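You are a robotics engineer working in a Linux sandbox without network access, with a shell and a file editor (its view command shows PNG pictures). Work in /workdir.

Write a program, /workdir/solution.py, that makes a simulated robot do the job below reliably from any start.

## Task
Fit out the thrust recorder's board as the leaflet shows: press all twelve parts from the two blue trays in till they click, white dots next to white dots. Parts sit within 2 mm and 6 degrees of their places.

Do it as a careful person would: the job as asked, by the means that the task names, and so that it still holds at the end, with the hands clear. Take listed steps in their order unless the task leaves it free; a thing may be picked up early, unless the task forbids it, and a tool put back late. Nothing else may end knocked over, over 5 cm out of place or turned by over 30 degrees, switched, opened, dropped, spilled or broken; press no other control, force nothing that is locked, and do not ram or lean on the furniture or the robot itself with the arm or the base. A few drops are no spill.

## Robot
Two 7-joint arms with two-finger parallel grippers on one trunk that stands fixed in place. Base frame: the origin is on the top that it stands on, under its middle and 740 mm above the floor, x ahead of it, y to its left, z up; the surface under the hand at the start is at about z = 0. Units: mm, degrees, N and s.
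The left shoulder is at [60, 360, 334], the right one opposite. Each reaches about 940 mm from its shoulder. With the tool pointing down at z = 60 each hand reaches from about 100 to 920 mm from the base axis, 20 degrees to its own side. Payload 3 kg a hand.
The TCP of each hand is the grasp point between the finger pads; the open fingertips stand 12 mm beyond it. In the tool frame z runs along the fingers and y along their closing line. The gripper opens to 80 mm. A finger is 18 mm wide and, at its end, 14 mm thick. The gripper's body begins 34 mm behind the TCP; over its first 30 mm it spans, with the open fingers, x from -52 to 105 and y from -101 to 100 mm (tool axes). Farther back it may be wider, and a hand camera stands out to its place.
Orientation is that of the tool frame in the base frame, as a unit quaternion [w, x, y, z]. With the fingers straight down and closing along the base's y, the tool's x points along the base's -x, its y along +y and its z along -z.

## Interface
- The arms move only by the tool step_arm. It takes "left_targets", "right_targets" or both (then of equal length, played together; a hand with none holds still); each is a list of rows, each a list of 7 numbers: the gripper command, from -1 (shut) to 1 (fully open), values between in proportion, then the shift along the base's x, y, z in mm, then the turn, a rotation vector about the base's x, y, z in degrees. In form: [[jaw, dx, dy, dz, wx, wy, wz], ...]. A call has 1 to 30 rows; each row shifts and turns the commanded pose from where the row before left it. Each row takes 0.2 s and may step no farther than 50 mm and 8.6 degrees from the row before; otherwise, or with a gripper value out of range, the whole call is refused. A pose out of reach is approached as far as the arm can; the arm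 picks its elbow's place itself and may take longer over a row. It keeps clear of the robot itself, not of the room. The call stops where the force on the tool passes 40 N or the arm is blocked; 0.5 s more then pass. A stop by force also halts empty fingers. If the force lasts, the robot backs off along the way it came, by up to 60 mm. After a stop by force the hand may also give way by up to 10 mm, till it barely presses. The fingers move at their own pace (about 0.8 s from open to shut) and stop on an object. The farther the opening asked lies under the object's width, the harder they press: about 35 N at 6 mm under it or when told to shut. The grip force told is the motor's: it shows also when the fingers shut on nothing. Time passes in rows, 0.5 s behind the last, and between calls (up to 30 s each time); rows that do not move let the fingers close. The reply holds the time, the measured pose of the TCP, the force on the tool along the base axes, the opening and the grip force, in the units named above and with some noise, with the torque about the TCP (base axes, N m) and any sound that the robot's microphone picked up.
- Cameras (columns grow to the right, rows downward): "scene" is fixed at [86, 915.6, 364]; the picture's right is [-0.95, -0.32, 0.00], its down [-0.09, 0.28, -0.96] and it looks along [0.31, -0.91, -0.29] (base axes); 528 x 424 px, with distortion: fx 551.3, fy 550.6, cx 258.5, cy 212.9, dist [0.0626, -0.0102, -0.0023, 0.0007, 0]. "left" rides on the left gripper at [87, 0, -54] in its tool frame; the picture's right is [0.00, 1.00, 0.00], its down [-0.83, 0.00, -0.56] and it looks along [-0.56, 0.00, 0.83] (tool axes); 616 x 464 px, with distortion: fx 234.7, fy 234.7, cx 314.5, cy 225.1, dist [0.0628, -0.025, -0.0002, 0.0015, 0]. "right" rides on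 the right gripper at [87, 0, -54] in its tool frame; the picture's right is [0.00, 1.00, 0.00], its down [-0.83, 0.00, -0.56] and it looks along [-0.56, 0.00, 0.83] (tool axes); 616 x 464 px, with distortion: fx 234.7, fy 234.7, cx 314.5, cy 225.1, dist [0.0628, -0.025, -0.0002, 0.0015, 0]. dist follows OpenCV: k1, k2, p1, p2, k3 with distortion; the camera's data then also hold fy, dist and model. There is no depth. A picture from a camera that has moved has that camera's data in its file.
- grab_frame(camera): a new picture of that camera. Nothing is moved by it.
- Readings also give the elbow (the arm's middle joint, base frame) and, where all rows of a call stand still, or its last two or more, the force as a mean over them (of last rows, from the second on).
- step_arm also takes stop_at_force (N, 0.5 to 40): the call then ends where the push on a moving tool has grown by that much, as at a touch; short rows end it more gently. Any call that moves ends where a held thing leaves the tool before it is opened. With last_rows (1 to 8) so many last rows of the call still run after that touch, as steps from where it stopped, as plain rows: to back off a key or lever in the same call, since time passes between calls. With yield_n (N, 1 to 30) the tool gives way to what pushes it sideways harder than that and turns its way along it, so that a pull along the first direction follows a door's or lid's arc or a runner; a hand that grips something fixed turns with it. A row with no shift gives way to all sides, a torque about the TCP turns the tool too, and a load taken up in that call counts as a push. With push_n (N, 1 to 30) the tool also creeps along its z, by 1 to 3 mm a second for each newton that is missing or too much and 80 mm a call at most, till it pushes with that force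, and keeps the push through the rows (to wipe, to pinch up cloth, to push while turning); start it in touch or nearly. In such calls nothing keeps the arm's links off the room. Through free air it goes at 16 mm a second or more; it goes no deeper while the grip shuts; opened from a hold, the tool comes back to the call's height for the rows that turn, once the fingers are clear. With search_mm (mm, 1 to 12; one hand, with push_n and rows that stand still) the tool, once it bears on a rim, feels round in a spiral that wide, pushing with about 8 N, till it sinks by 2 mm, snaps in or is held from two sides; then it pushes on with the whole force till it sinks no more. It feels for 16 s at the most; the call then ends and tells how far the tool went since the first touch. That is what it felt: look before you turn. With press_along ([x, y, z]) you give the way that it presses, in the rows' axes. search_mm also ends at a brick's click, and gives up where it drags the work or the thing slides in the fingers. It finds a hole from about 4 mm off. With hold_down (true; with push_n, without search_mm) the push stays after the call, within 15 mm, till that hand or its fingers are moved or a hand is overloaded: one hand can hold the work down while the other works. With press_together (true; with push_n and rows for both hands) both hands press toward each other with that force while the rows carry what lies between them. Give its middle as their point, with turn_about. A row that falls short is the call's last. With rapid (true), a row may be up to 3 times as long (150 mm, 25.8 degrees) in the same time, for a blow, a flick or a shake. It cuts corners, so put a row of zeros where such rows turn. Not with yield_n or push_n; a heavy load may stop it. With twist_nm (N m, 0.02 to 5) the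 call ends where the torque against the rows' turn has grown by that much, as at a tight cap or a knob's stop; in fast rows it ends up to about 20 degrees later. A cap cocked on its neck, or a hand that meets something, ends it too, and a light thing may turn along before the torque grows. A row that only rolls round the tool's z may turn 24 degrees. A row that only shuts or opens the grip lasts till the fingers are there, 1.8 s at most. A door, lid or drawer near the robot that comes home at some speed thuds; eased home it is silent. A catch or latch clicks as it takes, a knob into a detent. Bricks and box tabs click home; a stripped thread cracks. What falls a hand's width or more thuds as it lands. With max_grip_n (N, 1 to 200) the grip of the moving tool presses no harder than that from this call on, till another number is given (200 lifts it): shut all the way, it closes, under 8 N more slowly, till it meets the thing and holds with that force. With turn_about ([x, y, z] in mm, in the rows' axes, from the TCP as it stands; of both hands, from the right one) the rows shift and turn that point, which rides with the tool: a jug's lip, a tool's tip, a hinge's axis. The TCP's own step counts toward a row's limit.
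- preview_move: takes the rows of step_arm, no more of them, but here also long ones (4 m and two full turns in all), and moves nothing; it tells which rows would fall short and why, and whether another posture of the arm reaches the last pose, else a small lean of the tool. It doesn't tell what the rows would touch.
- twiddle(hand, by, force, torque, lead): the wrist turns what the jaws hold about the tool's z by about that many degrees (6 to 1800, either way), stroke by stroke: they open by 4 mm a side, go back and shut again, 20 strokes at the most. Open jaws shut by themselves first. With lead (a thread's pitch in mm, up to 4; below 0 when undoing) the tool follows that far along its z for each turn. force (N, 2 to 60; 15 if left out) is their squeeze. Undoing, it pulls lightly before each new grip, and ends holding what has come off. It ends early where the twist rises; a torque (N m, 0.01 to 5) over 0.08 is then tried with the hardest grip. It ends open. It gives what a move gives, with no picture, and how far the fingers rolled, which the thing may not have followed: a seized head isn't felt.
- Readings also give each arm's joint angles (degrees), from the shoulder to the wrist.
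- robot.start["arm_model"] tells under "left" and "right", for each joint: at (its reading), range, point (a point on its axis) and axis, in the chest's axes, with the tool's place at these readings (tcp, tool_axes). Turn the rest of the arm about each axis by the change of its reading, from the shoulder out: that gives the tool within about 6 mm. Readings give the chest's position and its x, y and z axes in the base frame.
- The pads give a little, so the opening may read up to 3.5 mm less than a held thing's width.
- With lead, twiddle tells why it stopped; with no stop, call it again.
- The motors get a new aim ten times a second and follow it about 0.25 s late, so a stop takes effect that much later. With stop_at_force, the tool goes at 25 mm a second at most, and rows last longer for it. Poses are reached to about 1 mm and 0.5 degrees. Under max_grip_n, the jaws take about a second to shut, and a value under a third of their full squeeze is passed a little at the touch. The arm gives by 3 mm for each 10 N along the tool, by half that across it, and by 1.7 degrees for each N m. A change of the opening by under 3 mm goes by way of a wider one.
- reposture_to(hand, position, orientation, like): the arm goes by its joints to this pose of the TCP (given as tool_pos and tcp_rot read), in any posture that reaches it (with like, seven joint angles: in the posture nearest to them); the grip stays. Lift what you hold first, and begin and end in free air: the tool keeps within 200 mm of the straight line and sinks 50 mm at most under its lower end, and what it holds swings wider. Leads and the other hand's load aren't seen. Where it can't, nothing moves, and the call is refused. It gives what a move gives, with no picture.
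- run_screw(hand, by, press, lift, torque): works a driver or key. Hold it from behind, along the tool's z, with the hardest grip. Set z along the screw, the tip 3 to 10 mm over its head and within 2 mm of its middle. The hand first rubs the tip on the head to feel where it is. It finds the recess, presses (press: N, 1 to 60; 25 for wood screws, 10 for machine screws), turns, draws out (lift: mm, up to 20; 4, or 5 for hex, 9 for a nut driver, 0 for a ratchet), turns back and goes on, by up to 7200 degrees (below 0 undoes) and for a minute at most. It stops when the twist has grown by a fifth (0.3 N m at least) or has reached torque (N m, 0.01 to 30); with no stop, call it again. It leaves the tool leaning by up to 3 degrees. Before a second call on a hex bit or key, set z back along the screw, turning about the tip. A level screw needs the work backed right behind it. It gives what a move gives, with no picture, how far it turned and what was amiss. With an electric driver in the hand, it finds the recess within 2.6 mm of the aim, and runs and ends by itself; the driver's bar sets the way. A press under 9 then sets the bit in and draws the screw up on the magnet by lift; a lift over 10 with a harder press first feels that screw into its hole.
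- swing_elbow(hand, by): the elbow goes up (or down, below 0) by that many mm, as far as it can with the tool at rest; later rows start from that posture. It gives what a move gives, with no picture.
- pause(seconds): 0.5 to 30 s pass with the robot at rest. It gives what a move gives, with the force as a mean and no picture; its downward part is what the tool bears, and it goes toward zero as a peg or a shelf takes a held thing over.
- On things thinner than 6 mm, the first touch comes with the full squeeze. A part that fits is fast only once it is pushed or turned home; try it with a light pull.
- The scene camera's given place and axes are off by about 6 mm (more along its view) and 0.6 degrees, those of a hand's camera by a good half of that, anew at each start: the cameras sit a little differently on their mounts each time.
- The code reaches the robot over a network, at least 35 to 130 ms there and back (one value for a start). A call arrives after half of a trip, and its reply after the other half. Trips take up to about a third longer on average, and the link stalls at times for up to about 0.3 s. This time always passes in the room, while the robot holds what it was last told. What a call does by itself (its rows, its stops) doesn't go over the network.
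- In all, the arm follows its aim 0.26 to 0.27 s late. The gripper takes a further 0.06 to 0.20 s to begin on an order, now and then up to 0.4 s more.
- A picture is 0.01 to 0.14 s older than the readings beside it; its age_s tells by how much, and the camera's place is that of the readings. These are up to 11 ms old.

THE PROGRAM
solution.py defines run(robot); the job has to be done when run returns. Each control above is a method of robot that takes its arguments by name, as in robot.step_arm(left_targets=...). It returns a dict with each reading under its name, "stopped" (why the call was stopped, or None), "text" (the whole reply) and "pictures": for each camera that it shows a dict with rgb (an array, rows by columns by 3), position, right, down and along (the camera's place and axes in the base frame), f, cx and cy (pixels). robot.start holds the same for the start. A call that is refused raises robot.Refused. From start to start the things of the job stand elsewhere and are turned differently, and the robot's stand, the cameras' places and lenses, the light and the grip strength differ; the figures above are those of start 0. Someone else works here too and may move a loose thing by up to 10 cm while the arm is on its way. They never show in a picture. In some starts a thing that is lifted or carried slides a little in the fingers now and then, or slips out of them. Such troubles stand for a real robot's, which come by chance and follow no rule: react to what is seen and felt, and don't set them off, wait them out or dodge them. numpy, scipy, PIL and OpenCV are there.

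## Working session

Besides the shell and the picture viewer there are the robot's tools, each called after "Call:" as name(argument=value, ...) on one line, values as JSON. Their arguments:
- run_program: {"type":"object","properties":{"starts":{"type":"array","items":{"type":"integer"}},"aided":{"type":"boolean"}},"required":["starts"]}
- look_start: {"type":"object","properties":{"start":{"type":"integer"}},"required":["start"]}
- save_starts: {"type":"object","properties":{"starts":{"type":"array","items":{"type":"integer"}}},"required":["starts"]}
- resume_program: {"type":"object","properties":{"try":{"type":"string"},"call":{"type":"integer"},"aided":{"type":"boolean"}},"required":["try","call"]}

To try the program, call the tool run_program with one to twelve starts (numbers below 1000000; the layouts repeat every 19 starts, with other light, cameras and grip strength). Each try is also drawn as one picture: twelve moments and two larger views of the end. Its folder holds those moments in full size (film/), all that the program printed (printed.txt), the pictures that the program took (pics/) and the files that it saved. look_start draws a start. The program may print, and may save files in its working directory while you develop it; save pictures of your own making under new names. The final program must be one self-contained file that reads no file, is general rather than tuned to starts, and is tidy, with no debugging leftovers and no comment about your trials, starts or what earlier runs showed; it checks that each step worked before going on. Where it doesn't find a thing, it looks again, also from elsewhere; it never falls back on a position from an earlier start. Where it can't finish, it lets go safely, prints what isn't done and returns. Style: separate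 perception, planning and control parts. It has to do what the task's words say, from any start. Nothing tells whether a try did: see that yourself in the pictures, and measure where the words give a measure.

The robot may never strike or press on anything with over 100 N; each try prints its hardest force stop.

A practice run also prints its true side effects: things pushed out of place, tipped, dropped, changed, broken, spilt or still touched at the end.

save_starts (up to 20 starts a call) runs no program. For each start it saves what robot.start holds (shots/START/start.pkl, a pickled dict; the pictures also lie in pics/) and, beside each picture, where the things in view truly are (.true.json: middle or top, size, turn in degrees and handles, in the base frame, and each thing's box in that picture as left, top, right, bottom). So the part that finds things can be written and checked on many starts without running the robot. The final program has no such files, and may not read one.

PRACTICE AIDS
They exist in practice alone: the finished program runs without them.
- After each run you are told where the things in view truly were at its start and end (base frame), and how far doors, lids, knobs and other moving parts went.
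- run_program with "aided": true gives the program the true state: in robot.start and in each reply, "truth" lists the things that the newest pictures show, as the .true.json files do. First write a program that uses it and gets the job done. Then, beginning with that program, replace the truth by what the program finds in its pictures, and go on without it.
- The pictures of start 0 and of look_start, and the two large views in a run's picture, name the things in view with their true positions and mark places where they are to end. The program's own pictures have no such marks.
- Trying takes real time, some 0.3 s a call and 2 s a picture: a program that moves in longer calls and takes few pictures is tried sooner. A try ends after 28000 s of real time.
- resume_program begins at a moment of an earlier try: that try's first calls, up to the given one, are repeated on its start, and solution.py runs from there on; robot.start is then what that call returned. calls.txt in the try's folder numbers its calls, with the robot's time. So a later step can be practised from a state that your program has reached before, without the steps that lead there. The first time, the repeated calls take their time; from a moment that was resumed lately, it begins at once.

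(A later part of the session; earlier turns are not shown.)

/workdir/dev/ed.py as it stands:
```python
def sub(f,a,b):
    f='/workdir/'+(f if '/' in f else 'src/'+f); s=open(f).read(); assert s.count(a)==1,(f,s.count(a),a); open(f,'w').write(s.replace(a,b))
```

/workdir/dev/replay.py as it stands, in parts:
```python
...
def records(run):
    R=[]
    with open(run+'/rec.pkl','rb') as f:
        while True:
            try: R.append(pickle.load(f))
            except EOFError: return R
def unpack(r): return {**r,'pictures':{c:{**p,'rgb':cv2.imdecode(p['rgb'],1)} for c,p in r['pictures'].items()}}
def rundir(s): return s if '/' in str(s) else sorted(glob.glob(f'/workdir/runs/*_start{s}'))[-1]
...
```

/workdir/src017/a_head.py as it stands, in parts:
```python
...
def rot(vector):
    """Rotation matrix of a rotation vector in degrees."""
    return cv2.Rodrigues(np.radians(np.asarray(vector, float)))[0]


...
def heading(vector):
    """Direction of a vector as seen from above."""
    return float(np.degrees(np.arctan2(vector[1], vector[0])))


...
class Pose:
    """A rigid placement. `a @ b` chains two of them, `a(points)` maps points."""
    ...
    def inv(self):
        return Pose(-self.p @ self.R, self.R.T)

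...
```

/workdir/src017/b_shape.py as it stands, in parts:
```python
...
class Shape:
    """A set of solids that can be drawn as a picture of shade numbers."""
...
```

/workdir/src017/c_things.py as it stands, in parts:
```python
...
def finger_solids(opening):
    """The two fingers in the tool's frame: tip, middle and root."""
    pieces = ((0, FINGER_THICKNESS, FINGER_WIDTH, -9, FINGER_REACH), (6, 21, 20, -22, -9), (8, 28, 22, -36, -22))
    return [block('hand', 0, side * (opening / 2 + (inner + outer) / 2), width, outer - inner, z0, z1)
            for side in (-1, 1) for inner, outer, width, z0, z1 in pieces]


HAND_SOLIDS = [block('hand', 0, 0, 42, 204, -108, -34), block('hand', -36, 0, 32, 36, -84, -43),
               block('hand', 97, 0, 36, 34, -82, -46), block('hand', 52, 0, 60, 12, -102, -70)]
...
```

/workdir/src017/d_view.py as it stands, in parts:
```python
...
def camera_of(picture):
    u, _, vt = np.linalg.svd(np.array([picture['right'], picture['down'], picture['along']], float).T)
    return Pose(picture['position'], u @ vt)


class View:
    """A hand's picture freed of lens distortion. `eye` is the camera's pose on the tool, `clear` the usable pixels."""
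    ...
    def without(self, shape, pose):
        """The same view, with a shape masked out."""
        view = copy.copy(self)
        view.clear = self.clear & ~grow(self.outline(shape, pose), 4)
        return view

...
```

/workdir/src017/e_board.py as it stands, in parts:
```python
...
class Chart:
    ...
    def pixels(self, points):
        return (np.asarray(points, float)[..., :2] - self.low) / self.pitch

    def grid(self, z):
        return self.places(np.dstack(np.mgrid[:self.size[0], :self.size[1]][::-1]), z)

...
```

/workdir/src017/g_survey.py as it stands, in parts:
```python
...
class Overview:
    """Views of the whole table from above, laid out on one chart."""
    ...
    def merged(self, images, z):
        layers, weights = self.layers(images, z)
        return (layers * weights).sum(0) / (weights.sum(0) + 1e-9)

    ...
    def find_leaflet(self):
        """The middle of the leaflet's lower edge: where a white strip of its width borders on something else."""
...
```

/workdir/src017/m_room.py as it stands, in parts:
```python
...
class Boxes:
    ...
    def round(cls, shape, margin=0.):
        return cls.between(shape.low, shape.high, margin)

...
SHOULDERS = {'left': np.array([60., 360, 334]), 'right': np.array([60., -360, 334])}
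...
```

```bash
cd /workdir/dev; cat z_log.py | cut -c1-220; cat lg.sh; cat old.py; ./lg.sh 41 170 | head -40
```

```text
# ---- development only ----
import pickle, time, traceback, os, sys
np.set_printoptions(precision=2,suppress=True,linewidth=200)
REPLAY=globals().get('REPLAY')
LOG=sys.stdout if REPLAY else open('log.txt','w')
class Spy:
    def __init__(s,robot):
        s.r=robot; s.start=robot.start; s.Refused=robot.Refused; s.n=0; s.truth=[]; s.rec=None if REPLAY else open('rec.pkl','wb'); s.t=0; s.note('start',{},robot.start)
    def note(s,name,k,r):
        if isinstance(r,dict):
            s.truth=r.get('truth') or s.truth; s.t=r.get('t',s.t)
            r={**r,'pictures':{c:{**p,'rgb':cv2.imencode('.png',p['rgb'])[1]} for c,p in r.get('pictures',{}).items() if name in('start','grab_frame')}} if s.rec else r
        if s.rec: pickle.dump((name,k,r),s.rec); s.rec.flush()
    def __getattr__(s,n):
        def f(**k):
            s.n+=1
            try: r=getattr(s.r,n)(**k)
            except s.Refused as e: s.note(n,k,str(e)); log('   REFUSED',n,str(e)[:150]); raise
            s.note(n,k,r)
            if n=='preview_move':
                if 'every row' not in r['text']: log('   pv',r['text'].split()[0],r['text'].split('(row')[-1].replace('(1 is at the shoulder)','').replace(' reaches the last pose','').split('; it does')[0][:110])
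            else:
                if r.get('stopped'): log('   stop',str(r['stopped']).replace('the force on the tool changed by as much as was asked','TOUCH').split('; the commanded')[0][11:170])
                for l in r['text'].split('\n'):
                    if l.startswith('heard'): log('  ',l)
            return r
        return f
def log(*a): print('%4d'%SPY.n,*a,file=LOG,flush=True)
def P(p): return '%s y%.0f t%.0f'%(p.p.round(1),yaw_of(p),angle_between(-p.R[:,2],Z))
def truth_near(kind,pose,R=np.eye(3)):
    c=pose(kind.shape.middle); T=[t for t in SPY.truth if t['name'].split()[-1] in kind.name or t['name'].split()[1] in kind.name]
    T=[t for t in T if norm(c-t['centre'])<25]
    if not T: return ''
    t=min(T,key=lambda t:norm(c-t['centre'])); return 'TRUE d%s dyaw %.0f tilt %s'%(((c-t['centre'])@R).round(1),wrap(heading(pose.R[:,0])-t['yaw']),t['tilt'])
def after(owner,name,tell,before=None):
    old=owner[name] if isinstance(owner,dict) else getattr(owner,name)
    def new(*a,**k):
        t=time.process_time(); b=before(*a,**k) if before else None
        try: r=old(*a,**k)
        except Setback as e:
            if not hasattr(e,'told'): e.told=1; log('!!! SETBACK in',name,e)
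            raise
        s=tell(r,b,*a,**k) if tell else None; t=time.process_time()-t
        if s: log(name,s,'(%.0fs)'%t if t>4 else '')
        return r
    if isinstance(owner,dict): owner[name]=new
    else: setattr(owner,name,new)
G=globals()
after(G,'search_board',lambda r,b,*a:'%.2f %s %.0f'%(r[0],r[1].p.round(),heading(r[1].R[:,0])))
after(G,'calibrate',lambda r,b,v,*a:'%d views %s %s board %s %.1f misfit %.2f'%(len(v),r[0].p,rotvec(r[0].R),r[1].p,heading(r[1].R[:,0]),r[2]))
after(G,'recognise',lambda r,b,k,v,pl,*a:'%dv '%len(v)+('None %s %s'%(k[0].name,pl.round()) if r is None else '%s %s y%.0f up%s low%.1f s%.1f m%.2f %s'%(r.kind.name,r.pose(r.kind.shape.middle).round(1),heading(r.pose.R[:
after(G,'refit',lambda r,b,k,v,p,*a:'%dv %s s%.1f %s'%(len(v),p.twist_to(r[0])[[0,1,2,5]].round(1),r[1],truth_near(k,r[0])))
after(G,'fit_grip',lambda r,b,v,k,g:'%s marks %s %s'%(g.twist_to(r).round(1),[round(sum(c.marks(k,v.tool@r@Pose(R=rot(Z*t))) for c in gather([v],(v.tool@r)(k.shape.middle),k.radius+3,()))) for t in(0,180)],truth_near(k,v
after(G,'fit_offered',lambda r,b,k,o,v,p:'%s facing %.0f dot %.0f %s'%(p.twist_to(r[0]).round(1),heading(r[1].R[:,0]),r[2],truth_near(k,r[0])))
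_tb=track_board
def track_board(*a):
    r=_tb(*a); G['LIKE']=r[0]; return r
after(Scout,'follow_board',lambda r,b,s,*a:'%s %.2f %s'%(r,LIKE,b.twist_to(s.scene.board)[[0,1,2,5]].round(1)),lambda s,*a:s.scene.board)
after(Scene,'note_all',lambda r,b,s,o:'leaflet %s trays %s\n      '%(s.leaflet.p.round(),[t.p[:2].round().tolist() for t in s.trays])+' '.join('%s%s%s'%(p.kind.name[:4],p.place[:2].round().astype(int).tolist(),'' if p.is
after(Fitter,'advance',None,lambda s,k:log('=====',k.label,'t=%.0f cpu=%.0f'%(SPY.t,time.process_time())))
after(Fitter,'pick',None,lambda s,h,p,o:log('pick',h,P(p.pose@o.tool),'in part',o.tool.p.round(1),'open',o.opening,'cost %.1f'%o.cost))
after(Fitter,'drag',None,lambda s,a,p,t,sh:log('drag',a.name,P(p.pose@t),sh))
after(Fitter,'hand_over',None,lambda s,a,b,t,m:log('hand_over',m.p,P(m@t.tool)))
after(Fitter,'put_down',lambda r,b,s,a:str(s.scene.parts[0].place.round()))
after(Fitter,'make_safe',lambda *a:'done')
after(Scout,'feel_table_height',lambda r,b,s,a:'%.2f'%r)
after(Fitter,'push_home',lambda r,*a:str(r))
after(Fitter,'feel_grip_depth',lambda r,b,s,a:str((a.load.grip.p-b).round(1)),lambda s,a:a.load.grip.p)
after(Arm,'is_held_down',lambda r,b,a:'%s %s'%(r,a.force))
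after(Scout,'sees_seated',lambda r,*a:'' if r else 'NO')
after(Hands,'unwind',lambda r,b,s,a,g:a.name)
after(Arm,'ease_in',lambda r,b,a,p,*x:'short %.1f off %s F %s'%(r,((a.pose.p-p.p)@p.R).round(1),a.force))
after(Arm,'grip',lambda r,b,a,k,p,h:'w %.1f/%.1f F %s'%(a.width,h.width,a.force))
STEPS=[]
after(Arm,'step',lambda r,b,a,*x:STEPS.append((a.pose.p,a.force)))
after(Arm,'press',lambda r,b,a,g,*x:'%s h%.1f %s '%(*r,P(g))+' '.join('%.1f/%.0f'%(p[2]-g.p[2],f[2]) for p,f in STEPS)+' side %s F %s'%(((STEPS[-2][0]-g.p)@g.R)[:2].round(1),(STEPS[-2][1]@g.R)[:2].round()),lambda *a:STEP
for _n in('find','get_bearings','survey','confirm'): after(Scout,_n,None)
for _n in('fit','seat','check_seated'): after(Fitter,_n,None)
_fit=Fitter.fit; Fitter.ATTEMPTS=7
def _skip(s,k):
    try: _fit(s,k)
    except Setback: log('######## SKIPPING',k.label); s.give_up()
Fitter.fit=_skip
_run=run
def run(robot):
    global SPY
    SPY=Spy(robot)
    try: _run(SPY)
    except Exception: log(traceback.format_exc()); raise
    log('END t=%.0f cpu=%.0f'%(SPY.t,time.process_time()))
#!/bin/bash
cd /workdir; cut -c1-${2:-200} $(ls -d runs/*_start$1 | tail -1)/log.txt | sed 's/  */ /g; s/\[ /[/g'
"""views of an old record under the present code: calibrates anew"""
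from replay import *
import re
class Rec:
    def __init__(s,run):
        s.dir=rundir(run); s.R=records(s.dir); st=s.R[0][2]
        s.eye={h:s.tool(h,0).inv()@camera_of(st['pictures'][h]) for h in SHOULDERS}; s.told=dict(s.eye); s.board={}
        f=f'{s.dir}/eyes.pkl'
        if os.path.exists(f):
            for h,(a,b,c,d) in load(f).items(): s.eye[h]=Pose(a,b); s.board[h]=Pose(c,d)
            return
        for l in open(s.dir+'/log.txt'):
            if ' calibrate ' in l:
                a=[np.array(x.split(),float) for x in re.findall(r'\[([^\]]*)\]',l)]; n=int(l.split()[0]); cnt=int(l.split()[2])
                ns=[k for k in range(n) if s.R[k][0]=='grab_frame'][-cnt:]; V=[s.view(k) for k in ns]; h=V[0].hand
                s.eye[h],s.board[h],m=calibrate(V,s.eye[h],Pose(a[2],rot(Z*float(l.split(']')[-1].split()[0]))))
                print(h,'eye',s.eye[h].p,'board',s.board[h].p,'misfit %.2f'%m,'true',[t['centre'] for t in V[0].truth if 'board' in t['name']])
        pickle.dump({h:(s.eye[h].p,s.eye[h].R,s.board[h].p,s.board[h].R) for h in s.board},open(f,'wb'))
    def rd(s,n):
        while s.R[n][0] not in('step_arm','start','reposture_to') or isinstance(s.R[n][2],str): n-=1
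        return s.R[n][2]
    def tool(s,h,n): r=s.rd(n); return Pose(r[f'{h}_tool_pos'],Rotation.from_quat(np.roll(r[f'{h}_tcp_rot'],-1)).as_matrix())
    def view(s,n):
        while s.R[n][0]!='grab_frame': n-=1
        h=s.R[n][1]['camera']; v=View(unpack(s.R[n][2])['pictures'][h],h,s.tool(h,n),s.eye[h]); v.truth=s.R[n][2].get('truth'); v.width=s.rd(n)[f'{h}_gripper_width']; v.n=n
        return v.without(Shape(finger_solids(v.width)+HAND_SOLIDS[:1]),v.tool)
 15 search_board 0.38 [334. -69. 0.] -83 
 15 search_board 0.36 [345. -68. 0.] -84 
 27 stop row 8 (right hand): TOUCH
 29 feel_table_height 0.30 
 39 stop row 8 (right hand): TOUCH
 41 feel_table_height 0.50 
 51 stop row 8 (right hand): TOUCH
 53 feel_table_height 0.50 
 53 !!! SETBACK in get_bearings the views of the right camera do not agree
 56 unwind right 
 56 make_safe done 
 56 END t=90 cpu=16
```

```bash
cd /workdir; cat src/g_survey.py; grep -n "HAND_SOLIDS\|WRIST_SOLIDS\|LEAFLET\|FINGER" src/c_things.py; sed -n '/^HAND_SOLIDS/,/^$/p' src/c_things.py
```

```text
# ======================================================================================================================
# Perception: the whole table
# ======================================================================================================================

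LOOKALIKES = (  # the kinds that look alike from afar, their colours, and how many parts of them there are
    ((DISPLAY,), ('teal',), 1), ((PROCESSOR,), ('blue',), 1), ((CLOCK,), ('purple',), 1), ((CURRENT,), ('red',), 1),
    ((AMPLIFIER, PLUG), ('green',), 4), ((RELAY,), ('orange',), 1), ((FUSE,), ('yellow',), 1),
    ((KNOB, BUZZER), ('cap', 'black'), 2))


def disc(radius):
    kernel = cv2.getStructuringElement(cv2.MORPH_ELLIPSE, (2 * int(radius) + 1,) * 2).astype(np.float32)
    return kernel / kernel.sum()


def shrink(mask, radius):
    return ~grow(~mask, radius)


def blobs(mask, least):
    """The connected pieces of a mask that have at least so many pixels, the largest first."""
    _, labels, stats, _ = cv2.connectedComponentsWithStats(mask.astype(np.uint8))
    areas = stats[1:, cv2.CC_STAT_AREA]
    return [labels == k + 1 for k in np.argsort(-areas) if areas[k] >= least]


class Overview:
    """Views of the whole table from above, laid out on one chart."""

    def __init__(self, views, board):
        self.board, self.levels = board, {}
        self.views = [in_plain_light(view, view.outline(BOARD_BASE, board)) for view in views]
        self.chart = Chart([10, board.p[1] - 850], [680, board.p[1] + 850], 1.5)
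        self.wood, self.tray = ([PAINTS[name].likelihood(view.rgb) for view in self.views] for name in ('wood', 'tray'))

    def layers(self, images, z):
        """An image for each view, projected on a level; and for each how much it counts, more when seen from above."""
        if z not in self.levels:
            grid = self.chart.grid(z)
            self.levels[z] = ([view.project(grid).astype(np.float32) for view in self.views], np.float32(
                [view.sees(grid) * (view.camera.p[2] / np.linalg.norm(grid - view.camera.p, axis=2)) ** 10
                 for view in self.views]))
        maps, weights = self.levels[z]
        return np.array([cv2.remap(np.float32(image), pixels, None, cv2.INTER_LINEAR)
                         for image, pixels in zip(images, maps)]), weights

    def merged(self, images, z):
        layers, weights = self.layers(images, z)
        return (layers * weights).sum(0) / (weights.sum(0) + 1e-9)

    def covered_by(self, shape, pose, z):
        return self.merged([view.outline(shape, pose) for view in self.views], z) > .15

    def footprint(self, shape, pose):
        mask = np.zeros(self.chart.size, np.uint8)
        for low, high in zip(shape.low, shape.high):
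            corners = pose(rectangle((low + high) / 2, X * (high - low) / 2, Y * (high - low) / 2))
            cv2.fillConvexPoly(mask, np.round(self.chart.pixels(corners)).astype(np.int32), 1)
        return mask > 0

    def find_trays(self):
        mask = self.merged([tray > wood + .5 for tray, wood in zip(self.tray, self.wood)], 10) > .5
        trays = []
        for blob in blobs(grow(shrink(shrink(grow(mask, 3), 3), 12), 12), 10000)[:2]:
            middle, _, yaw = cv2.minAreaRect(np.argwhere(blob)[:, ::-1].astype(np.float32))
            pose = Pose(self.chart.places(middle), rot(Z * yaw))
            near = sorted(self.views, key=lambda view: norm(view.camera.p - pose.p))[:2]
            trays.append(align([Patch(view, TRAY, pose) for view in near], pose, np.array([5, 5, .1, .01, .01, 2]),
                               (2., 2., 1., 1., 0., 0.)))
        return trays

    def find_leaflet(self):
        """The middle of the leaflet's lower edge: where a white strip of its width borders on something else."""
        white = self.merged([(np.ptp(view.rgb, axis=2) < .22 * view.rgb.max(2)) & (view.rgb.max(2) > .45)
                             for view in self.views], 0)
        white[self.chart.grid(0)[..., 0] < self.board.p[0] - 100] = 0
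        half = int(LEAFLET_WIDTH / 2 / self.chart.pitch)
        pattern = np.zeros((2 * half + 41, 161), np.float32)
        pattern[8:-8, 74:90] = -1
        pattern[20:-20, 80:90] = 1
        found = []
        for yaw in np.arange(-25, 25.1, .5):
            turned = cv2.warpAffine(pattern, cv2.getRotationMatrix2D((80, half + 20), -yaw, 1), pattern.shape[::-1])
            _, score, _, corner = cv2.minMaxLoc(cv2.matchTemplate(np.pad(white, ((0, 0), (0, 70))), turned, cv2.TM_CCORR))
            found.append((score, Pose(self.chart.places(np.add(corner, (79.5, half + 20))), rot(Z * yaw))))
        return max(found, key=first)[1]

    def find_table(self):
        """Between which y the table is seen."""
        rows = np.flatnonzero((self.merged([wood > .3 for wood in self.wood], 0) > .5).sum(1) > 60)
        return self.chart.low[1] + self.chart.pitch * rows[[0, -1]]

    def find_clutter(self, known):
        """Where bulky things stand that are none of the known ones; and the same with their thin ends."""
        strange = (self.merged([wood < .3 for wood in self.wood], 0) > .4) & ~known
        strange = shrink(grow(strange, 2), 2)
        bulk = grow(shrink(strange, 12), 12)
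        whole = bulk
        for _ in range(12):
            whole = grow(whole, 2) & strange
        return bulk, whole

    def find_parts(self, weight, known, seated):
        """For each group of lookalikes, the places where one may lie: (evidence, kinds, place, is among the likeliest).

        `weight` tells for each place how likely a loose part is there.
        """
        clues = [Evidence(Patch(view, DECK, Pose(view.camera.p * FLAT[:3]), 1000), known) for view in self.views]
        in_the_open = cv2.filter2D(self.merged([clue.ground > .3 for clue in clues], 10), -1, disc(22))
        weight = weight * np.clip(4 * in_the_open - 1.8, 0, 1) * np.clip(10 * self.levels[10][1].sum(0), 0, 1)
        found, free = [], weight > 0
        for kinds, colours, count in LOOKALIKES:
            count -= sum(socket.kind in kinds for socket in seated)
            if count <= 0:
                continue
            evidence = self.merged([np.clip(np.max([clue.of(name) for name in colours], axis=0), 0, 4) for clue in clues], 10)
            radius = max(kind.radius for kind in kinds) / self.chart.pitch
            inner, wide = (cv2.filter2D(evidence * free, -1, disc(share * radius)) for share in (.85, 1.8))
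            score = np.float32(blur(inner - wide, 2.) * weight * free)
            for rank in range(count + 3):
                _, strength, _, pixel = cv2.minMaxLoc(score)
                distance = np.hypot(*(np.indices(score.shape) - np.reshape(pixel[::-1], (2, 1, 1))))
                score[distance < radius] = 0
                free &= (distance > .9 * radius) | (rank >= count)
                found.append((strength, kinds, self.chart.places(pixel, 10), rank < count))
        return found

    def find_stands(self, tray):
        """Which slotted stands a tray has, and how they are turned: the choice that lies on the darkest places."""
        dark = self.merged([np.clip(1 - view.rgb[..., 2] / PAINTS['tray'].colour[2], 0, .3) for view in self.views], 10)
        choices = [(stands, tray @ Pose(R=rot(Z * turn))) for stands in TRAY_STANDS for turn in (0, 90)]

        def darkness(choice):
            under = self.footprint(*choice)
            return dark[under].mean() - dark[grow(under, 7) & ~grow(under, 4)].mean()

        return max(choices, key=darkness)
10:FINGER_REACH, FINGER_WIDTH, FINGER_THICKNESS, FULL_OPENING = 12., 18., 14., 80.
129:LEAFLET_WIDTH, LEAFLET_DEPTH, LEAFLET_LEAN = 420., 193., Pose(R=rot(Y * 31))
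130:LEAFLET = Shape([block('white', 90, 0, 180, LEAFLET_WIDTH, 0, 310)])
135:    pieces = ((0, FINGER_THICKNESS, FINGER_WIDTH, -9, FINGER_REACH), (6, 21, 20, -22, -9), (8, 28, 22, -36, -22))
140:HAND_SOLIDS = [block('hand', 0, 0, 42, 204, -108, -34), block('hand', -36, 0, 32, 36, -84, -43),
142:WRIST_SOLIDS = [block('hand', 0, 0, 100, 100, -270, -108)]
HAND_SOLIDS = [block('hand', 0, 0, 42, 204, -108, -34), block('hand', -36, 0, 32, 36, -84, -43),
               block('hand', 97, 0, 36, 34, -82, -46), block('hand', 52, 0, 60, 12, -102, -70)]
WRIST_SOLIDS = [block('hand', 0, 0, 100, 100, -270, -108)]
```

```bash
cd /workdir/dev; cat replay.py | cut -c1-200; cat > t_l.py <<'E'
from replay import *
import sys
np.set_printoptions(precision=0,suppress=True,linewidth=200)
for run in sys.argv[1:]:
    d=rundir(run); R=records(d); st=R[0][2]
    def rd(n):
        while R[n][0] not in('step_arm','start','reposture_to') or isinstance(R[n][2],str): n-=1
        return R[n][2]
    def tool(h,n): r=rd(n); return Pose(r[f'{h}_tool_pos'],Rotation.from_quat(np.roll(r[f'{h}_tcp_rot'],-1)).as_matrix())
    eye={h:tool(h,0).inv()@camera_of(st['pictures'][h]) for h in SHOULDERS}
    ns=[n for n in range(len(R)) if R[n][0]=='grab_frame'][:2]; V=[]
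    for n in ns:
        h=R[n][1]['camera']; v=View(unpack(R[n][2])['pictures'][h],h,tool(h,n),eye[h]); V.append(v.without(Shape(finger_solids(80)+HAND_SOLIDS[:1]),v.tool))
    T={t['name']:t for n in [0]+ns for t in R[n][2].get('truth',[])}
    b=T['recorder carrier board']; board=Pose([*b['centre'][:2],0],rot(Z*b['yaw'])); o=Overview(V,board); L=o.find_leaflet()
    l=T.get('thrust recorder leaflet')
    print(run,'board',board.p,'leaflet',L.p,'%.0f'%heading(L.R[:,0]),'true',l and (np.array(l['centre'])-[96.5,0,133],l['yaw']+90))
    if os.environ.get('P'):
        im=np.dstack([o.merged([v.rgb[...,c] for v in o.views],0) for c in range(3)]); cv2.imwrite('v.png',np.hstack([cv2.resize(np.uint8(np.clip(im,0,1)*255)[...,::-1],None,fx=.8,fy=.8)]))
E
export OMP_NUM_THREADS=1; python3 t_l.py 39 40 41 43 46 47 49 50 51 52 54 56
```

```text
"""replay(run, upto) re-runs the present code on a recorded try; gives the Fitter at that call."""
import lib
lib.REPLAY=True
exec(compile(open('/workdir/dev/z_log.py').read(),'z_log','exec'),lib.__dict__)
from lib import *
class _S: n=0; truth=[]; t=0
lib.SPY=_S(); lib.LOG=open(os.devnull,'w')
class Done(BaseException): pass
def records(run):
    R=[]
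    with open(run+'/rec.pkl','rb') as f:
        while True:
            try: R.append(pickle.load(f))
            except EOFError: return R
def unpack(r): return {**r,'pictures':{c:{**p,'rgb':cv2.imdecode(p['rgb'],1)} for c,p in r['pictures'].items()}}
def rundir(s): return s if '/' in str(s) else sorted(glob.glob(f'/workdir/runs/*_start{s}'))[-1]
class Fake:
    class Refused(Exception): pass
    def __init__(s,run,upto): s.R=records(rundir(run)); s.start=unpack(s.R[0][2]); s.i=0; s.upto=upto
    def __getattr__(s,n):
        def f(**k):
            s.i+=1
            if s.i>s.upto or s.i>=len(s.R): raise Done
            if s.R[s.i][0]!=n: print('DIVERGED at',s.i,n,s.R[s.i][0]); raise Done
            r=s.R[s.i][2]
            if isinstance(r,str): raise s.Refused(r)
            return unpack(r)
        return f
def replay(run,upto=10**9,quiet=True):
    lib.SPY=Spy(Fake(run,upto)); f=Fitter(lib.SPY)
    if not quiet: lib.LOG=sys.stdout
    try: f.work()
    except Done: pass
    return f
def grabbed(run,mount):
    """all views of a recorded run, by call number"""
    R=records(rundir(run)); st=unpack(R[0][2]); V={}; rd=dict(st)
    class Rb:
        start=st
        def grab_frame(s,camera): return s.r
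    rb=Rb(); A={h:Arm(rb,h,rd) for h in SHOULDERS}
    for h in A: A[h].mount=mount[h]
    class Lazy(dict):
        def __missing__(s,n):
            k=n
            while R[k][0]!='step_arm': k-=1
            rd.update(R[k][2]); rb.r=unpack(R[n][2]); v=A[R[n][1]['camera']].look(); v.truth=rb.r.get('truth'); v.width=A[v.hand].width; return v
    return Lazy(),R
def logged(run):
    import re
    L=[l for l in open(rundir(run)+'/log.txt') if ' calibrate ' in l]; R=records(rundir(run)); M={}; B={}
    for l in L:
        a=[np.array(x.split(),float) for x in re.findall(r'\[([^\]]*)\]',l)]; n=int(l.split()[0])
        while R[n][0]!='grab_frame': n-=1
        h=R[n][1]['camera']; M[h]=Pose(a[0],rot(a[1])); B[h]=Pose(a[2],rot(Z*float(l.split(']')[-1].split()[0])))
    return M,B
39 board [338. -80.   0.] leaflet [516. -34.   0.] -0 true (array([514., -32.,   0.]), -1.0)
40 board [354.   6.   0.] leaflet [521.  10.   0.] -1 true (array([518., -10.,   0.]), 0.0)
41 board [338. -72.   0.] leaflet [ 237. -403.    0.] 0 true (array([464., -58.,   0.]), 1.0)
43 board [ 378. -159.    0.] leaflet [ 278. -313.    0.] 0 true (array([ 506., -140.,    0.]), 1.0)
46 board [362. -73.   0.] leaflet [ 464. -107.    0.] -2 true (array([466., -96.,   0.]), -2.0)
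47 board [324.  48.   0.] leaflet [459.  71.   0.] -2 true (array([462.,  70.,   0.]), -2.0)
49 board [313.  88.   0.] leaflet [462.  99.   0.] 0 true (array([466.,  87.,   0.]), 1.0)
50 board [379. -60.   0.] leaflet [ 279. -346.    0.] 0 true (array([518., -60.,   0.]), 0.0)
51 board [326. -45.   0.] leaflet [470. -64.   0.] 0 true (array([468., -60.,   0.]), 0.0)
52 board [365.  90.   0.] leaflet [509.  80.   0.] 1 true (array([510.,  78.,   0.]), 0.0)
54 board [306. 101.   0.] leaflet [470.  78.   0.] 2 true (array([470.,  77.,   0.]), 1.0)
56 board [394. 240.   0.] leaflet [524. 252.   0.] 0 true (array([518., 240.,   0.]), 0.0)
```

```bash
cd /workdir/dev; export OMP_NUM_THREADS=1; P=1 python3 t_l.py 41; cp v.png v1.png; P=1 python3 t_l.py 50; python3 -c "
import cv2,numpy as np
a=cv2.imread('v1.png');b=cv2.imread('v.png');cv2.imwrite('v.png',np.hstack([a,b]))"
```

```text
41 board [338. -72.   0.] leaflet [ 237. -403.    0.] 0 true (array([464., -58.,   0.]), 1.0)
50 board [379. -60.   0.] leaflet [ 279. -346.    0.] 0 true (array([518., -60.,   0.]), 0.0)
```

View /workdir/dev/v.png

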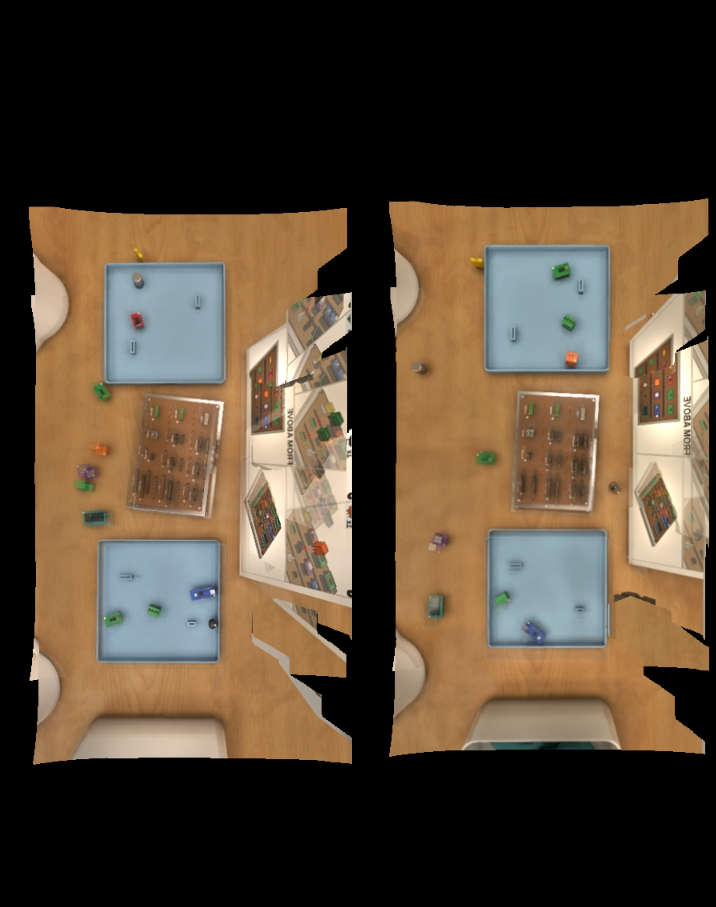

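```bash
cd /workdir/dev; export OMP_NUM_THREADS=1; cat >> t_l.py <<'E'
    if os.environ.get('C') and l:
        im=np.dstack([o.merged([v.rgb[...,c] for v in o.views],0) for c in range(3)])
        def col(x,y): 
            px=np.round(o.chart.pixels(np.c_[x+0*y,y,0*y])).astype(int); c=np.median(im[px[:,1],px[:,0]],0); return '%s b/r %.2f'%((c*255).round(),c[2]/c[0])
        ys=l['centre'][1]+np.arange(-190,190,10.); x=l['centre'][0]-96.5
        print('    leaf',col(x+7,ys),'wood',col(x-10,ys),'tray',col(b['centre'][0],l['centre'][1]+np.arange(200,330,10.)))
E
C=1 python3 t_l.py 39 40 41 43 46 47 49 50 51 52 54 56 | grep leaf\ ; ls -d ../runs/*/rec.pkl | wc -l; sed -n '/^def in_plain_light/,/^def /p' ../src/*.py
```

```text
    leaf [235. 219. 204.] b/r 0.87 wood [162. 118.  77.] b/r 0.48 tray [135. 161. 184.] b/r 1.36
    leaf [181. 173. 158.] b/r 0.87 wood [167. 131.  90.] b/r 0.54 tray [137. 168. 189.] b/r 1.38
    leaf [168. 139. 110.] b/r 0.65 wood [169. 123.  78.] b/r 0.46 tray [146. 170. 186.] b/r 1.27
    leaf [192. 175. 156.] b/r 0.81 wood [175. 128.  82.] b/r 0.47 tray [138. 163. 181.] b/r 1.30
    leaf [205. 180. 151.] b/r 0.73 wood [163. 124.  85.] b/r 0.52 tray [139. 168. 192.] b/r 1.37
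    leaf [197. 192. 180.] b/r 0.92 wood [144. 112.  79.] b/r 0.55 tray [138. 169. 191.] b/r 1.39
    leaf [221. 198. 172.] b/r 0.78 wood [155. 112.  73.] b/r 0.47 tray [145. 168. 184.] b/r 1.27
    leaf [205. 184. 155.] b/r 0.75 wood [171. 123.  74.] b/r 0.43 tray [149. 173. 182.] b/r 1.22
    leaf [215. 201. 177.] b/r 0.82 wood [154. 114.  71.] b/r 0.46 tray [141. 169. 182.] b/r 1.29
    leaf [245. 242. 233.] b/r 0.95 wood [162. 122.  84.] b/r 0.52 tray [130. 166. 198.] b/r 1.52
    leaf [224. 209. 186.] b/r 0.83 wood [162. 118.  77.] b/r 0.47 tray [142. 170. 189.] b/r 1.33
    leaf [161. 150. 133.] b/r 0.82 wood [168. 132.  86.] b/r 0.51 tray [0. 0. 0.] b/r nan
23
def in_plain_light(view, hidden):
    """A view as it would be in even light, judged by the table and the trays where they are not hidden."""
    red, green, blue = np.moveaxis(view.rgb + 1e-3, -1, 0)
    wood = (1.1 * green < red) & (red < 1.6 * green) & (.45 * green < blue) & (blue < .85 * green)
    tray = (1.2 * red < blue) & (blue < 1.9 * red) & (1.1 * red < green) & (1.04 * green < blue)
    weight = (((wood | tray) & view.clear & ~hidden) + 1e-4).astype(np.float32)
    level = green / np.where(tray, PAINTS['tray'].colour[1], PAINTS['wood'].colour[1]).astype(np.float32)
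    sums = cv2.resize(np.dstack([level * weight, weight]), None, fx=.125, fy=.125, interpolation=cv2.INTER_AREA)
    sums = blur(sums, 3.) + .03 * blur(sums, 12.)
    plain = copy.copy(view)
    plain.rgb = view.rgb / cv2.resize(sums[..., 0] / sums[..., 1], view.size[::-1])[..., None]
    return plain


def rests(kind):/workdir/dev/t_l.py:23: RuntimeWarning: invalid value encountered in scalar divide
  px=np.round(o.chart.pixels(np.c_[x+0*y,y,0*y])).astype(int); c=np.median(im[px[:,1],px[:,0]],0); return '%s b/r %.2f'%((c*255).round(),c[2]/c[0])
```

```bash
cd /workdir/dev; export OMP_NUM_THREADS=1; python3 - <<'E'
from ed import sub
sub('../src/g_survey.py',"""        white = self.merged([(np.ptp(view.rgb, axis=2) < .22 * view.rgb.max(2)) & (view.rgb.max(2) > .45)
                             for view in self.views], 0)
        white[self.chart.grid(0)[..., 0] < self.board.p[0] - 100] = 0
""","""        colours = [np.moveaxis(view.rgb, -1, 0) for view in self.views]
        white = self.merged([(.61 * red < blue) & (blue < 1.1 * red) & (green > .4) for red, green, blue in colours], 0)
""")
E
cat ed.py; cat mk.sh; grep -n "solution\|src" lib.py | head; ls -d ../runs/*/rec.pkl
```

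```text
def sub(f,a,b):
    f='/workdir/'+(f if '/' in f else 'src/'+f); s=open(f).read(); assert s.count(a)==1,(f,s.count(a),a); open(f,'w').write(s.replace(a,b))
#!/bin/bash
# usage: mk.sh [extra files]  -> solution.py
cd /workdir; cat src/[a-y]_*.py "$@" > solution.py; python3 -m py_compile solution.py && wc -l solution.py
2:for _f in sorted(glob.glob('/workdir/src/[a-y]_*.py')): exec(compile(open(_f).read(),_f,'exec'))
../runs/014_start0/rec.pkl
../runs/015_start0/rec.pkl
../runs/015_start1/rec.pkl
../runs/015_start2/rec.pkl
../runs/015_start3/rec.pkl
../runs/015_start4/rec.pkl
../runs/015_start5/rec.pkl
../runs/015_start6/rec.pkl
../runs/015_start7/rec.pkl
../runs/015_start8/rec.pkl
../runs/015_start9/rec.pkl
../runs/017_start39/rec.pkl
../runs/017_start40/rec.pkl
../runs/017_start41/rec.pkl
../runs/017_start43/rec.pkl
../runs/017_start46/rec.pkl
../runs/017_start47/rec.pkl
../runs/017_start49/rec.pkl
../runs/017_start50/rec.pkl
../runs/017_start51/rec.pkl
../runs/017_start52/rec.pkl
../runs/017_start54/rec.pkl
../runs/017_start56/rec.pklTraceback (most recent call last):
  File "<stdin>", line 2, in <module>
  File "/workdir/dev/ed.py", line 2, in sub
    f='/workdir/'+(f if '/' in f else 'src/'+f); s=open(f).read(); assert s.count(a)==1,(f,s.count(a),a); open(f,'w').write(s.replace(a,b))
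                                                   ~~~~^^^
FileNotFoundError: [Errno 2] No such file or directory: '/workdir/../src/g_survey.py'
```

```bash
cd /workdir/dev; export OMP_NUM_THREADS=1; python3 - <<'E'
from ed import sub
sub('g_survey.py',"""        white = self.merged([(np.ptp(view.rgb, axis=2) < .22 * view.rgb.max(2)) & (view.rgb.max(2) > .45)
                             for view in self.views], 0)
        white[self.chart.grid(0)[..., 0] < self.board.p[0] - 100] = 0
""","""        colours = [np.moveaxis(view.rgb, -1, 0) for view in self.views]
        white = self.merged([(.61 * red < blue) & (blue < 1.1 * red) & (green > .4) for red, green, blue in colours], 0)
""")
E
python3 t_l.py 39 40 41 43 46 47 49 50 51 52 54 56 /workdir/runs/015_start? 2>&1 | sed 's/array//; s/  */ /g'
```

```text
39 board [338. -80. 0.] leaflet [515. -34. 0.] -0 true (([514., -32., 0.]), -1.0)
40 board [354. 6. 0.] leaflet [519. 10. 0.] -1 true (([518., -10., 0.]), 0.0)
41 board [338. -72. 0.] leaflet [464. -56. 0.] 2 true (([464., -58., 0.]), 1.0)
43 board [ 378. -159. 0.] leaflet [ 507. -144. 0.] 0 true (([ 506., -140., 0.]), 1.0)
46 board [362. -73. 0.] leaflet [ 464. -104. 0.] -2 true (([466., -96., 0.]), -2.0)
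47 board [324. 48. 0.] leaflet [458. 70. 0.] -2 true (([462., 70., 0.]), -2.0)
49 board [313. 88. 0.] leaflet [461. 99. 0.] 0 true (([466., 87., 0.]), 1.0)
50 board [379. -60. 0.] leaflet [518. -64. 0.] 0 true (([518., -60., 0.]), 0.0)
51 board [326. -45. 0.] leaflet [467. -62. 0.] 0 true (([468., -60., 0.]), 0.0)
52 board [365. 90. 0.] leaflet [507. 80. 0.] 1 true (([510., 78., 0.]), 0.0)
54 board [306. 101. 0.] leaflet [468. 76. 0.] 2 true (([470., 77., 0.]), 1.0)
56 board [394. 240. 0.] leaflet [522. 258. 0.] -0 true (([518., 240., 0.]), 0.0)
/workdir/runs/015_start0 board [356. 4. 0.] leaflet [519. 8. 0.] -0 true (([518., -10., 0.]), 0.0)
/workdir/runs/015_start1 board [338. -80. 0.] leaflet [515. -28. 0.] -1 true (([514., -32., 0.]), -1.0)
/workdir/runs/015_start2 board [354. 6. 0.] leaflet [518. -30. 0.] 1 true (([518., -10., 0.]), 0.0)
/workdir/runs/015_start3 board [338. -72. 0.] leaflet [467. -60. 0.] 0 true (([464., -58., 0.]), 1.0)
/workdir/runs/015_start4 board [365. 40. 0.] leaflet [515. 42. 0.] -2 true (([510., 19., 0.]), 0.0)
/workdir/runs/015_start5 board [ 378. -159. 0.] leaflet [ 506. -139. 0.] -1 true (([ 506., -140., 0.]), 1.0)
/workdir/runs/015_start6 board [258. 40. 0.] leaflet [420. 60. 0.] -0 true (([418., 40., 0.]), 0.0)
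/workdir/runs/015_start7 board [351. -65. 0.] leaflet [513. -68. 0.] -0 true (([514., -67., 0.]), -1.0)
/workdir/runs/015_start8 board [362. -73. 0.] leaflet [467. -94. 0.] -2 true (([466., -96., 0.]), -2.0)
/workdir/runs/015_start9 board [324. 48. 0.] leaflet [458. 78. 0.] -3 true (([462., 70., 0.]), -2.0)
```

```bash
cd /workdir/dev; ./lg.sh 51 210 | awk '/=====.*(J1|plug|X1)/{f=1} f' | grep -v "follow_board\|   pv" | head -70
```

```text
(no output)
```

```bash
cd /workdir/dev; for s in 39 40 46 47 49 51 52 54 56; do echo -n "$s: "; ./lg.sh $s 80 | grep -o "leaflet \[[^]]*\]" | sort | uniq -c | tr '\n' ' '; echo; done | sed 's/leaflet//g; s/  */ /g' | cut -c1-200; ./lg.sh 51 200 | grep -n "=====\|SETBACK\|SKIP" | tail -32
```

```text
39: 1 [516. -28. 0.] 1 [516. -34. 0.] 1 [518. -26. 0.] 1 [518. -30. 0.] 1 [518. -34. 0.] 1 [518. -35. 0.] 
40: 2 [521. -10. 0.] 2 [521. -7. 0.] 1 [521. -9. 0.] 2 [522. -10. 0.] 1 [522. -11. 0.] 1 [522. -5. 0.] 3 [522. -6. 0.] 
46: 1 [467. -94. 0.] 1 [468. -92. 0.] 1 [470. -90. 0.] 
47: 2 [464. 69. 0.] 1 [464. 70. 0.] 1 [464. 71. 0.] 1 [464. 73. 0.] 2 [464. 74. 0.] 
49: 1 [468. 85. 0.] 1 [468. 86. 0.] 1 [468. 88. 0.] 
51: 1 [471. -58. 0.] 5 [471. -60. 0.] 2 [471. -61. 0.] 2 [471. -62. 0.] 1 [471. -63. 0.] 
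52: 1 [512. 78. 0.] 1 [512. 81. 0.] 1 [513. 77. 0.] 2 [513. 78. 0.] 
54: 1 [473. 73. 0.] 1 [473. 76. 0.] 1 [474. 73. 0.] 1 [474. 74. 0.] 1 [474. 75. 0.] 1 [474. 76. 0.] 
56: 1 [521. 240. 0.] 1 [521. 241. 0.] 2 [521. 242. 0.] 1 [521. 243. 0.] 1 [522. 240. 0.] 
12: 101 ===== THRUST t=166 cpu=66
24: 142 ===== TORQUE t=241 cpu=78
39: 192 ===== FUSE t=315 cpu=97
56: 240 ===== CURRENT t=382 cpu=108
76: 325 ===== CLOCK t=508 cpu=140
87: 361 ===== CLOCK t=580 cpu=148
99: 402 ===== CPU t=630 cpu=154
110: 431 ===== CPU t=678 cpu=168
122: 470 ===== RELAY t=732 cpu=179
136: 513 ===== BUZZER t=796 cpu=186
151: 569 ===== DISPLAY t=902 cpu=213
161: 599 ===== DISPLAY t=949 cpu=223
173: 641 ===== MOTOR t=1010 cpu=233
203: 743 ===== POWER t=1150 cpu=246
251: 827 !!! SETBACK in find no terminal plug is to be seen
256: 860 ===== POWER t=1262 cpu=283
271: 896 !!! SETBACK in grip the right hand did not get a proper hold of the terminal plug
276: 932 ===== POWER t=1355 cpu=305
287: 962 !!! SETBACK in grip the right hand did not get a proper hold of the terminal plug
292: 996 ===== POWER t=1442 cpu=328
308:1033 !!! SETBACK in grip the right hand did not get a proper hold of the terminal plug
313:1069 ===== POWER t=1539 cpu=353
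329:1107 !!! SETBACK in grip the right hand did not get a proper hold of the terminal plug
334:1142 ===== POWER t=1635 cpu=377
382:1224 !!! SETBACK in find no terminal plug is to be seen
387:1259 ===== POWER t=1752 cpu=404
430:1339 !!! SETBACK in find no terminal plug is to be seen
431:1339 !!! SETBACK in fit giving up on POWER
432:1339 ######## SKIPPING POWER
434:1341 ===== MENU t=1838 cpu=423
```

```bash
cd /workdir/dev; ./lg.sh 51 200 | sed -n '203,292p' | grep -v "follow_board\|  pv\| pv " | cut -c1-190 | head -64
```

```text
 743 ===== POWER t=1150 cpu=246
 752 recognise 1v terminal plug [207.1 -373.7 12.3] y-178 up[-0. -1. 0.] low6.5 s3.8 m0.26 TRUE d[0.1 0.3 6.3] dyaw -0 tilt 90 
 806 note_all leaflet [471. -62. 0.] trays [[315.0, 195.0], [326.0, -319.0]]
 knob[392, -401] ampl[208, -375] knob[10, -54]? knob[12, 52]? knob[76, 265]? (11s)
 811 recognise 1v terminal plug [207.1 -373.6 7.4] y-178 up[-0. -1. 0.] low1.6 s4.3 m0.29 TRUE d[0.1 0.4 1.4] dyaw -0 tilt 90 
 827 !!! SETBACK in find no terminal plug is to be seen
 829 make_safe done 
 860 note_all leaflet [471. -60. 0.] trays [[315.0, 195.0], [326.0, -319.0]]
 knob[392, -400] ampl[208, -376] knob[14, -51]? knob[12, 51]? knob[36, -40]? (11s)
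 860 ===== POWER t=1262 cpu=283
 871 recognise 1v terminal plug [207.2 -373.7 9.9] y-178 up[-0. -1. -0.] low4.1 s4.1 m0.29 TRUE d[0.2 0.3 3.9] dyaw 0 tilt 90 
 874 recognise 2v terminal plug [207.3 -373.8 7.3] y-178 up[-0. -1. -0.] low1.5 s1.6 m0.38 TRUE d[0.3 0.2 1.3] dyaw 0 tilt 90 
 886 pick right [207.7 -373.8 20.8] y2 t45 in part [-0.4 -14.3 9.9] open 28 cost 10.2
 887 refit 3v [0. 0.1 0.6 0. ] s4.7 TRUE d[0.3 0.3 1. ] dyaw 0 tilt 90 
 893 ease_in short 0.4 off [0.9 0.1 0.3] F [-1. -0.6 0.3] 
 896 !!! SETBACK in grip the right hand did not get a proper hold of the terminal plug
 900 make_safe done 
 932 note_all leaflet [471. -60. 0.] trays [[315.0, 194.0], [326.0, -319.0]]
 knob[392, -400] ampl[206, -370] knob[10, 51]? knob[10, -49]? knob[25, -45]? (11s)
 932 ===== POWER t=1355 cpu=305
 940 recognise 1v terminal plug [207.3 -368.5 6.7] y-177 up[-0. -1. -0.] low0.9 s4.3 m0.26 TRUE d[0.3 0.5 0.7] dyaw -0 tilt 90 
 944 recognise 2v terminal plug [207.3 -368.5 6.4] y-178 up[-0. -1. -0.] low0.6 s2.5 m0.33 TRUE d[0.3 0.5 0.4] dyaw -1 tilt 90 
 955 pick right [207.7 -368.5 20.5] y2 t45 in part [-0.4 -14.3 9.9] open 28 cost 10.2
 956 refit 3v [-0.1 -0.2 0.2 0.3] s4.9 TRUE d[0.3 0.3 0.4] dyaw -0 tilt 90 
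 959 ease_in short 0.8 off [0.6 -0. -0.4] F [-0.1 -0.1 0.7] 
 962 !!! SETBACK in grip the right hand did not get a proper hold of the terminal plug
 965 make_safe done 
 996 note_all leaflet [471. -62. 0.] trays [[315.0, 195.0], [326.0, -319.0]]
 knob[392, -399] ampl[206, -368] knob[10, -51]? knob[10, 52]? knob[76, 265]? (11s)
 996 ===== POWER t=1442 cpu=328
```

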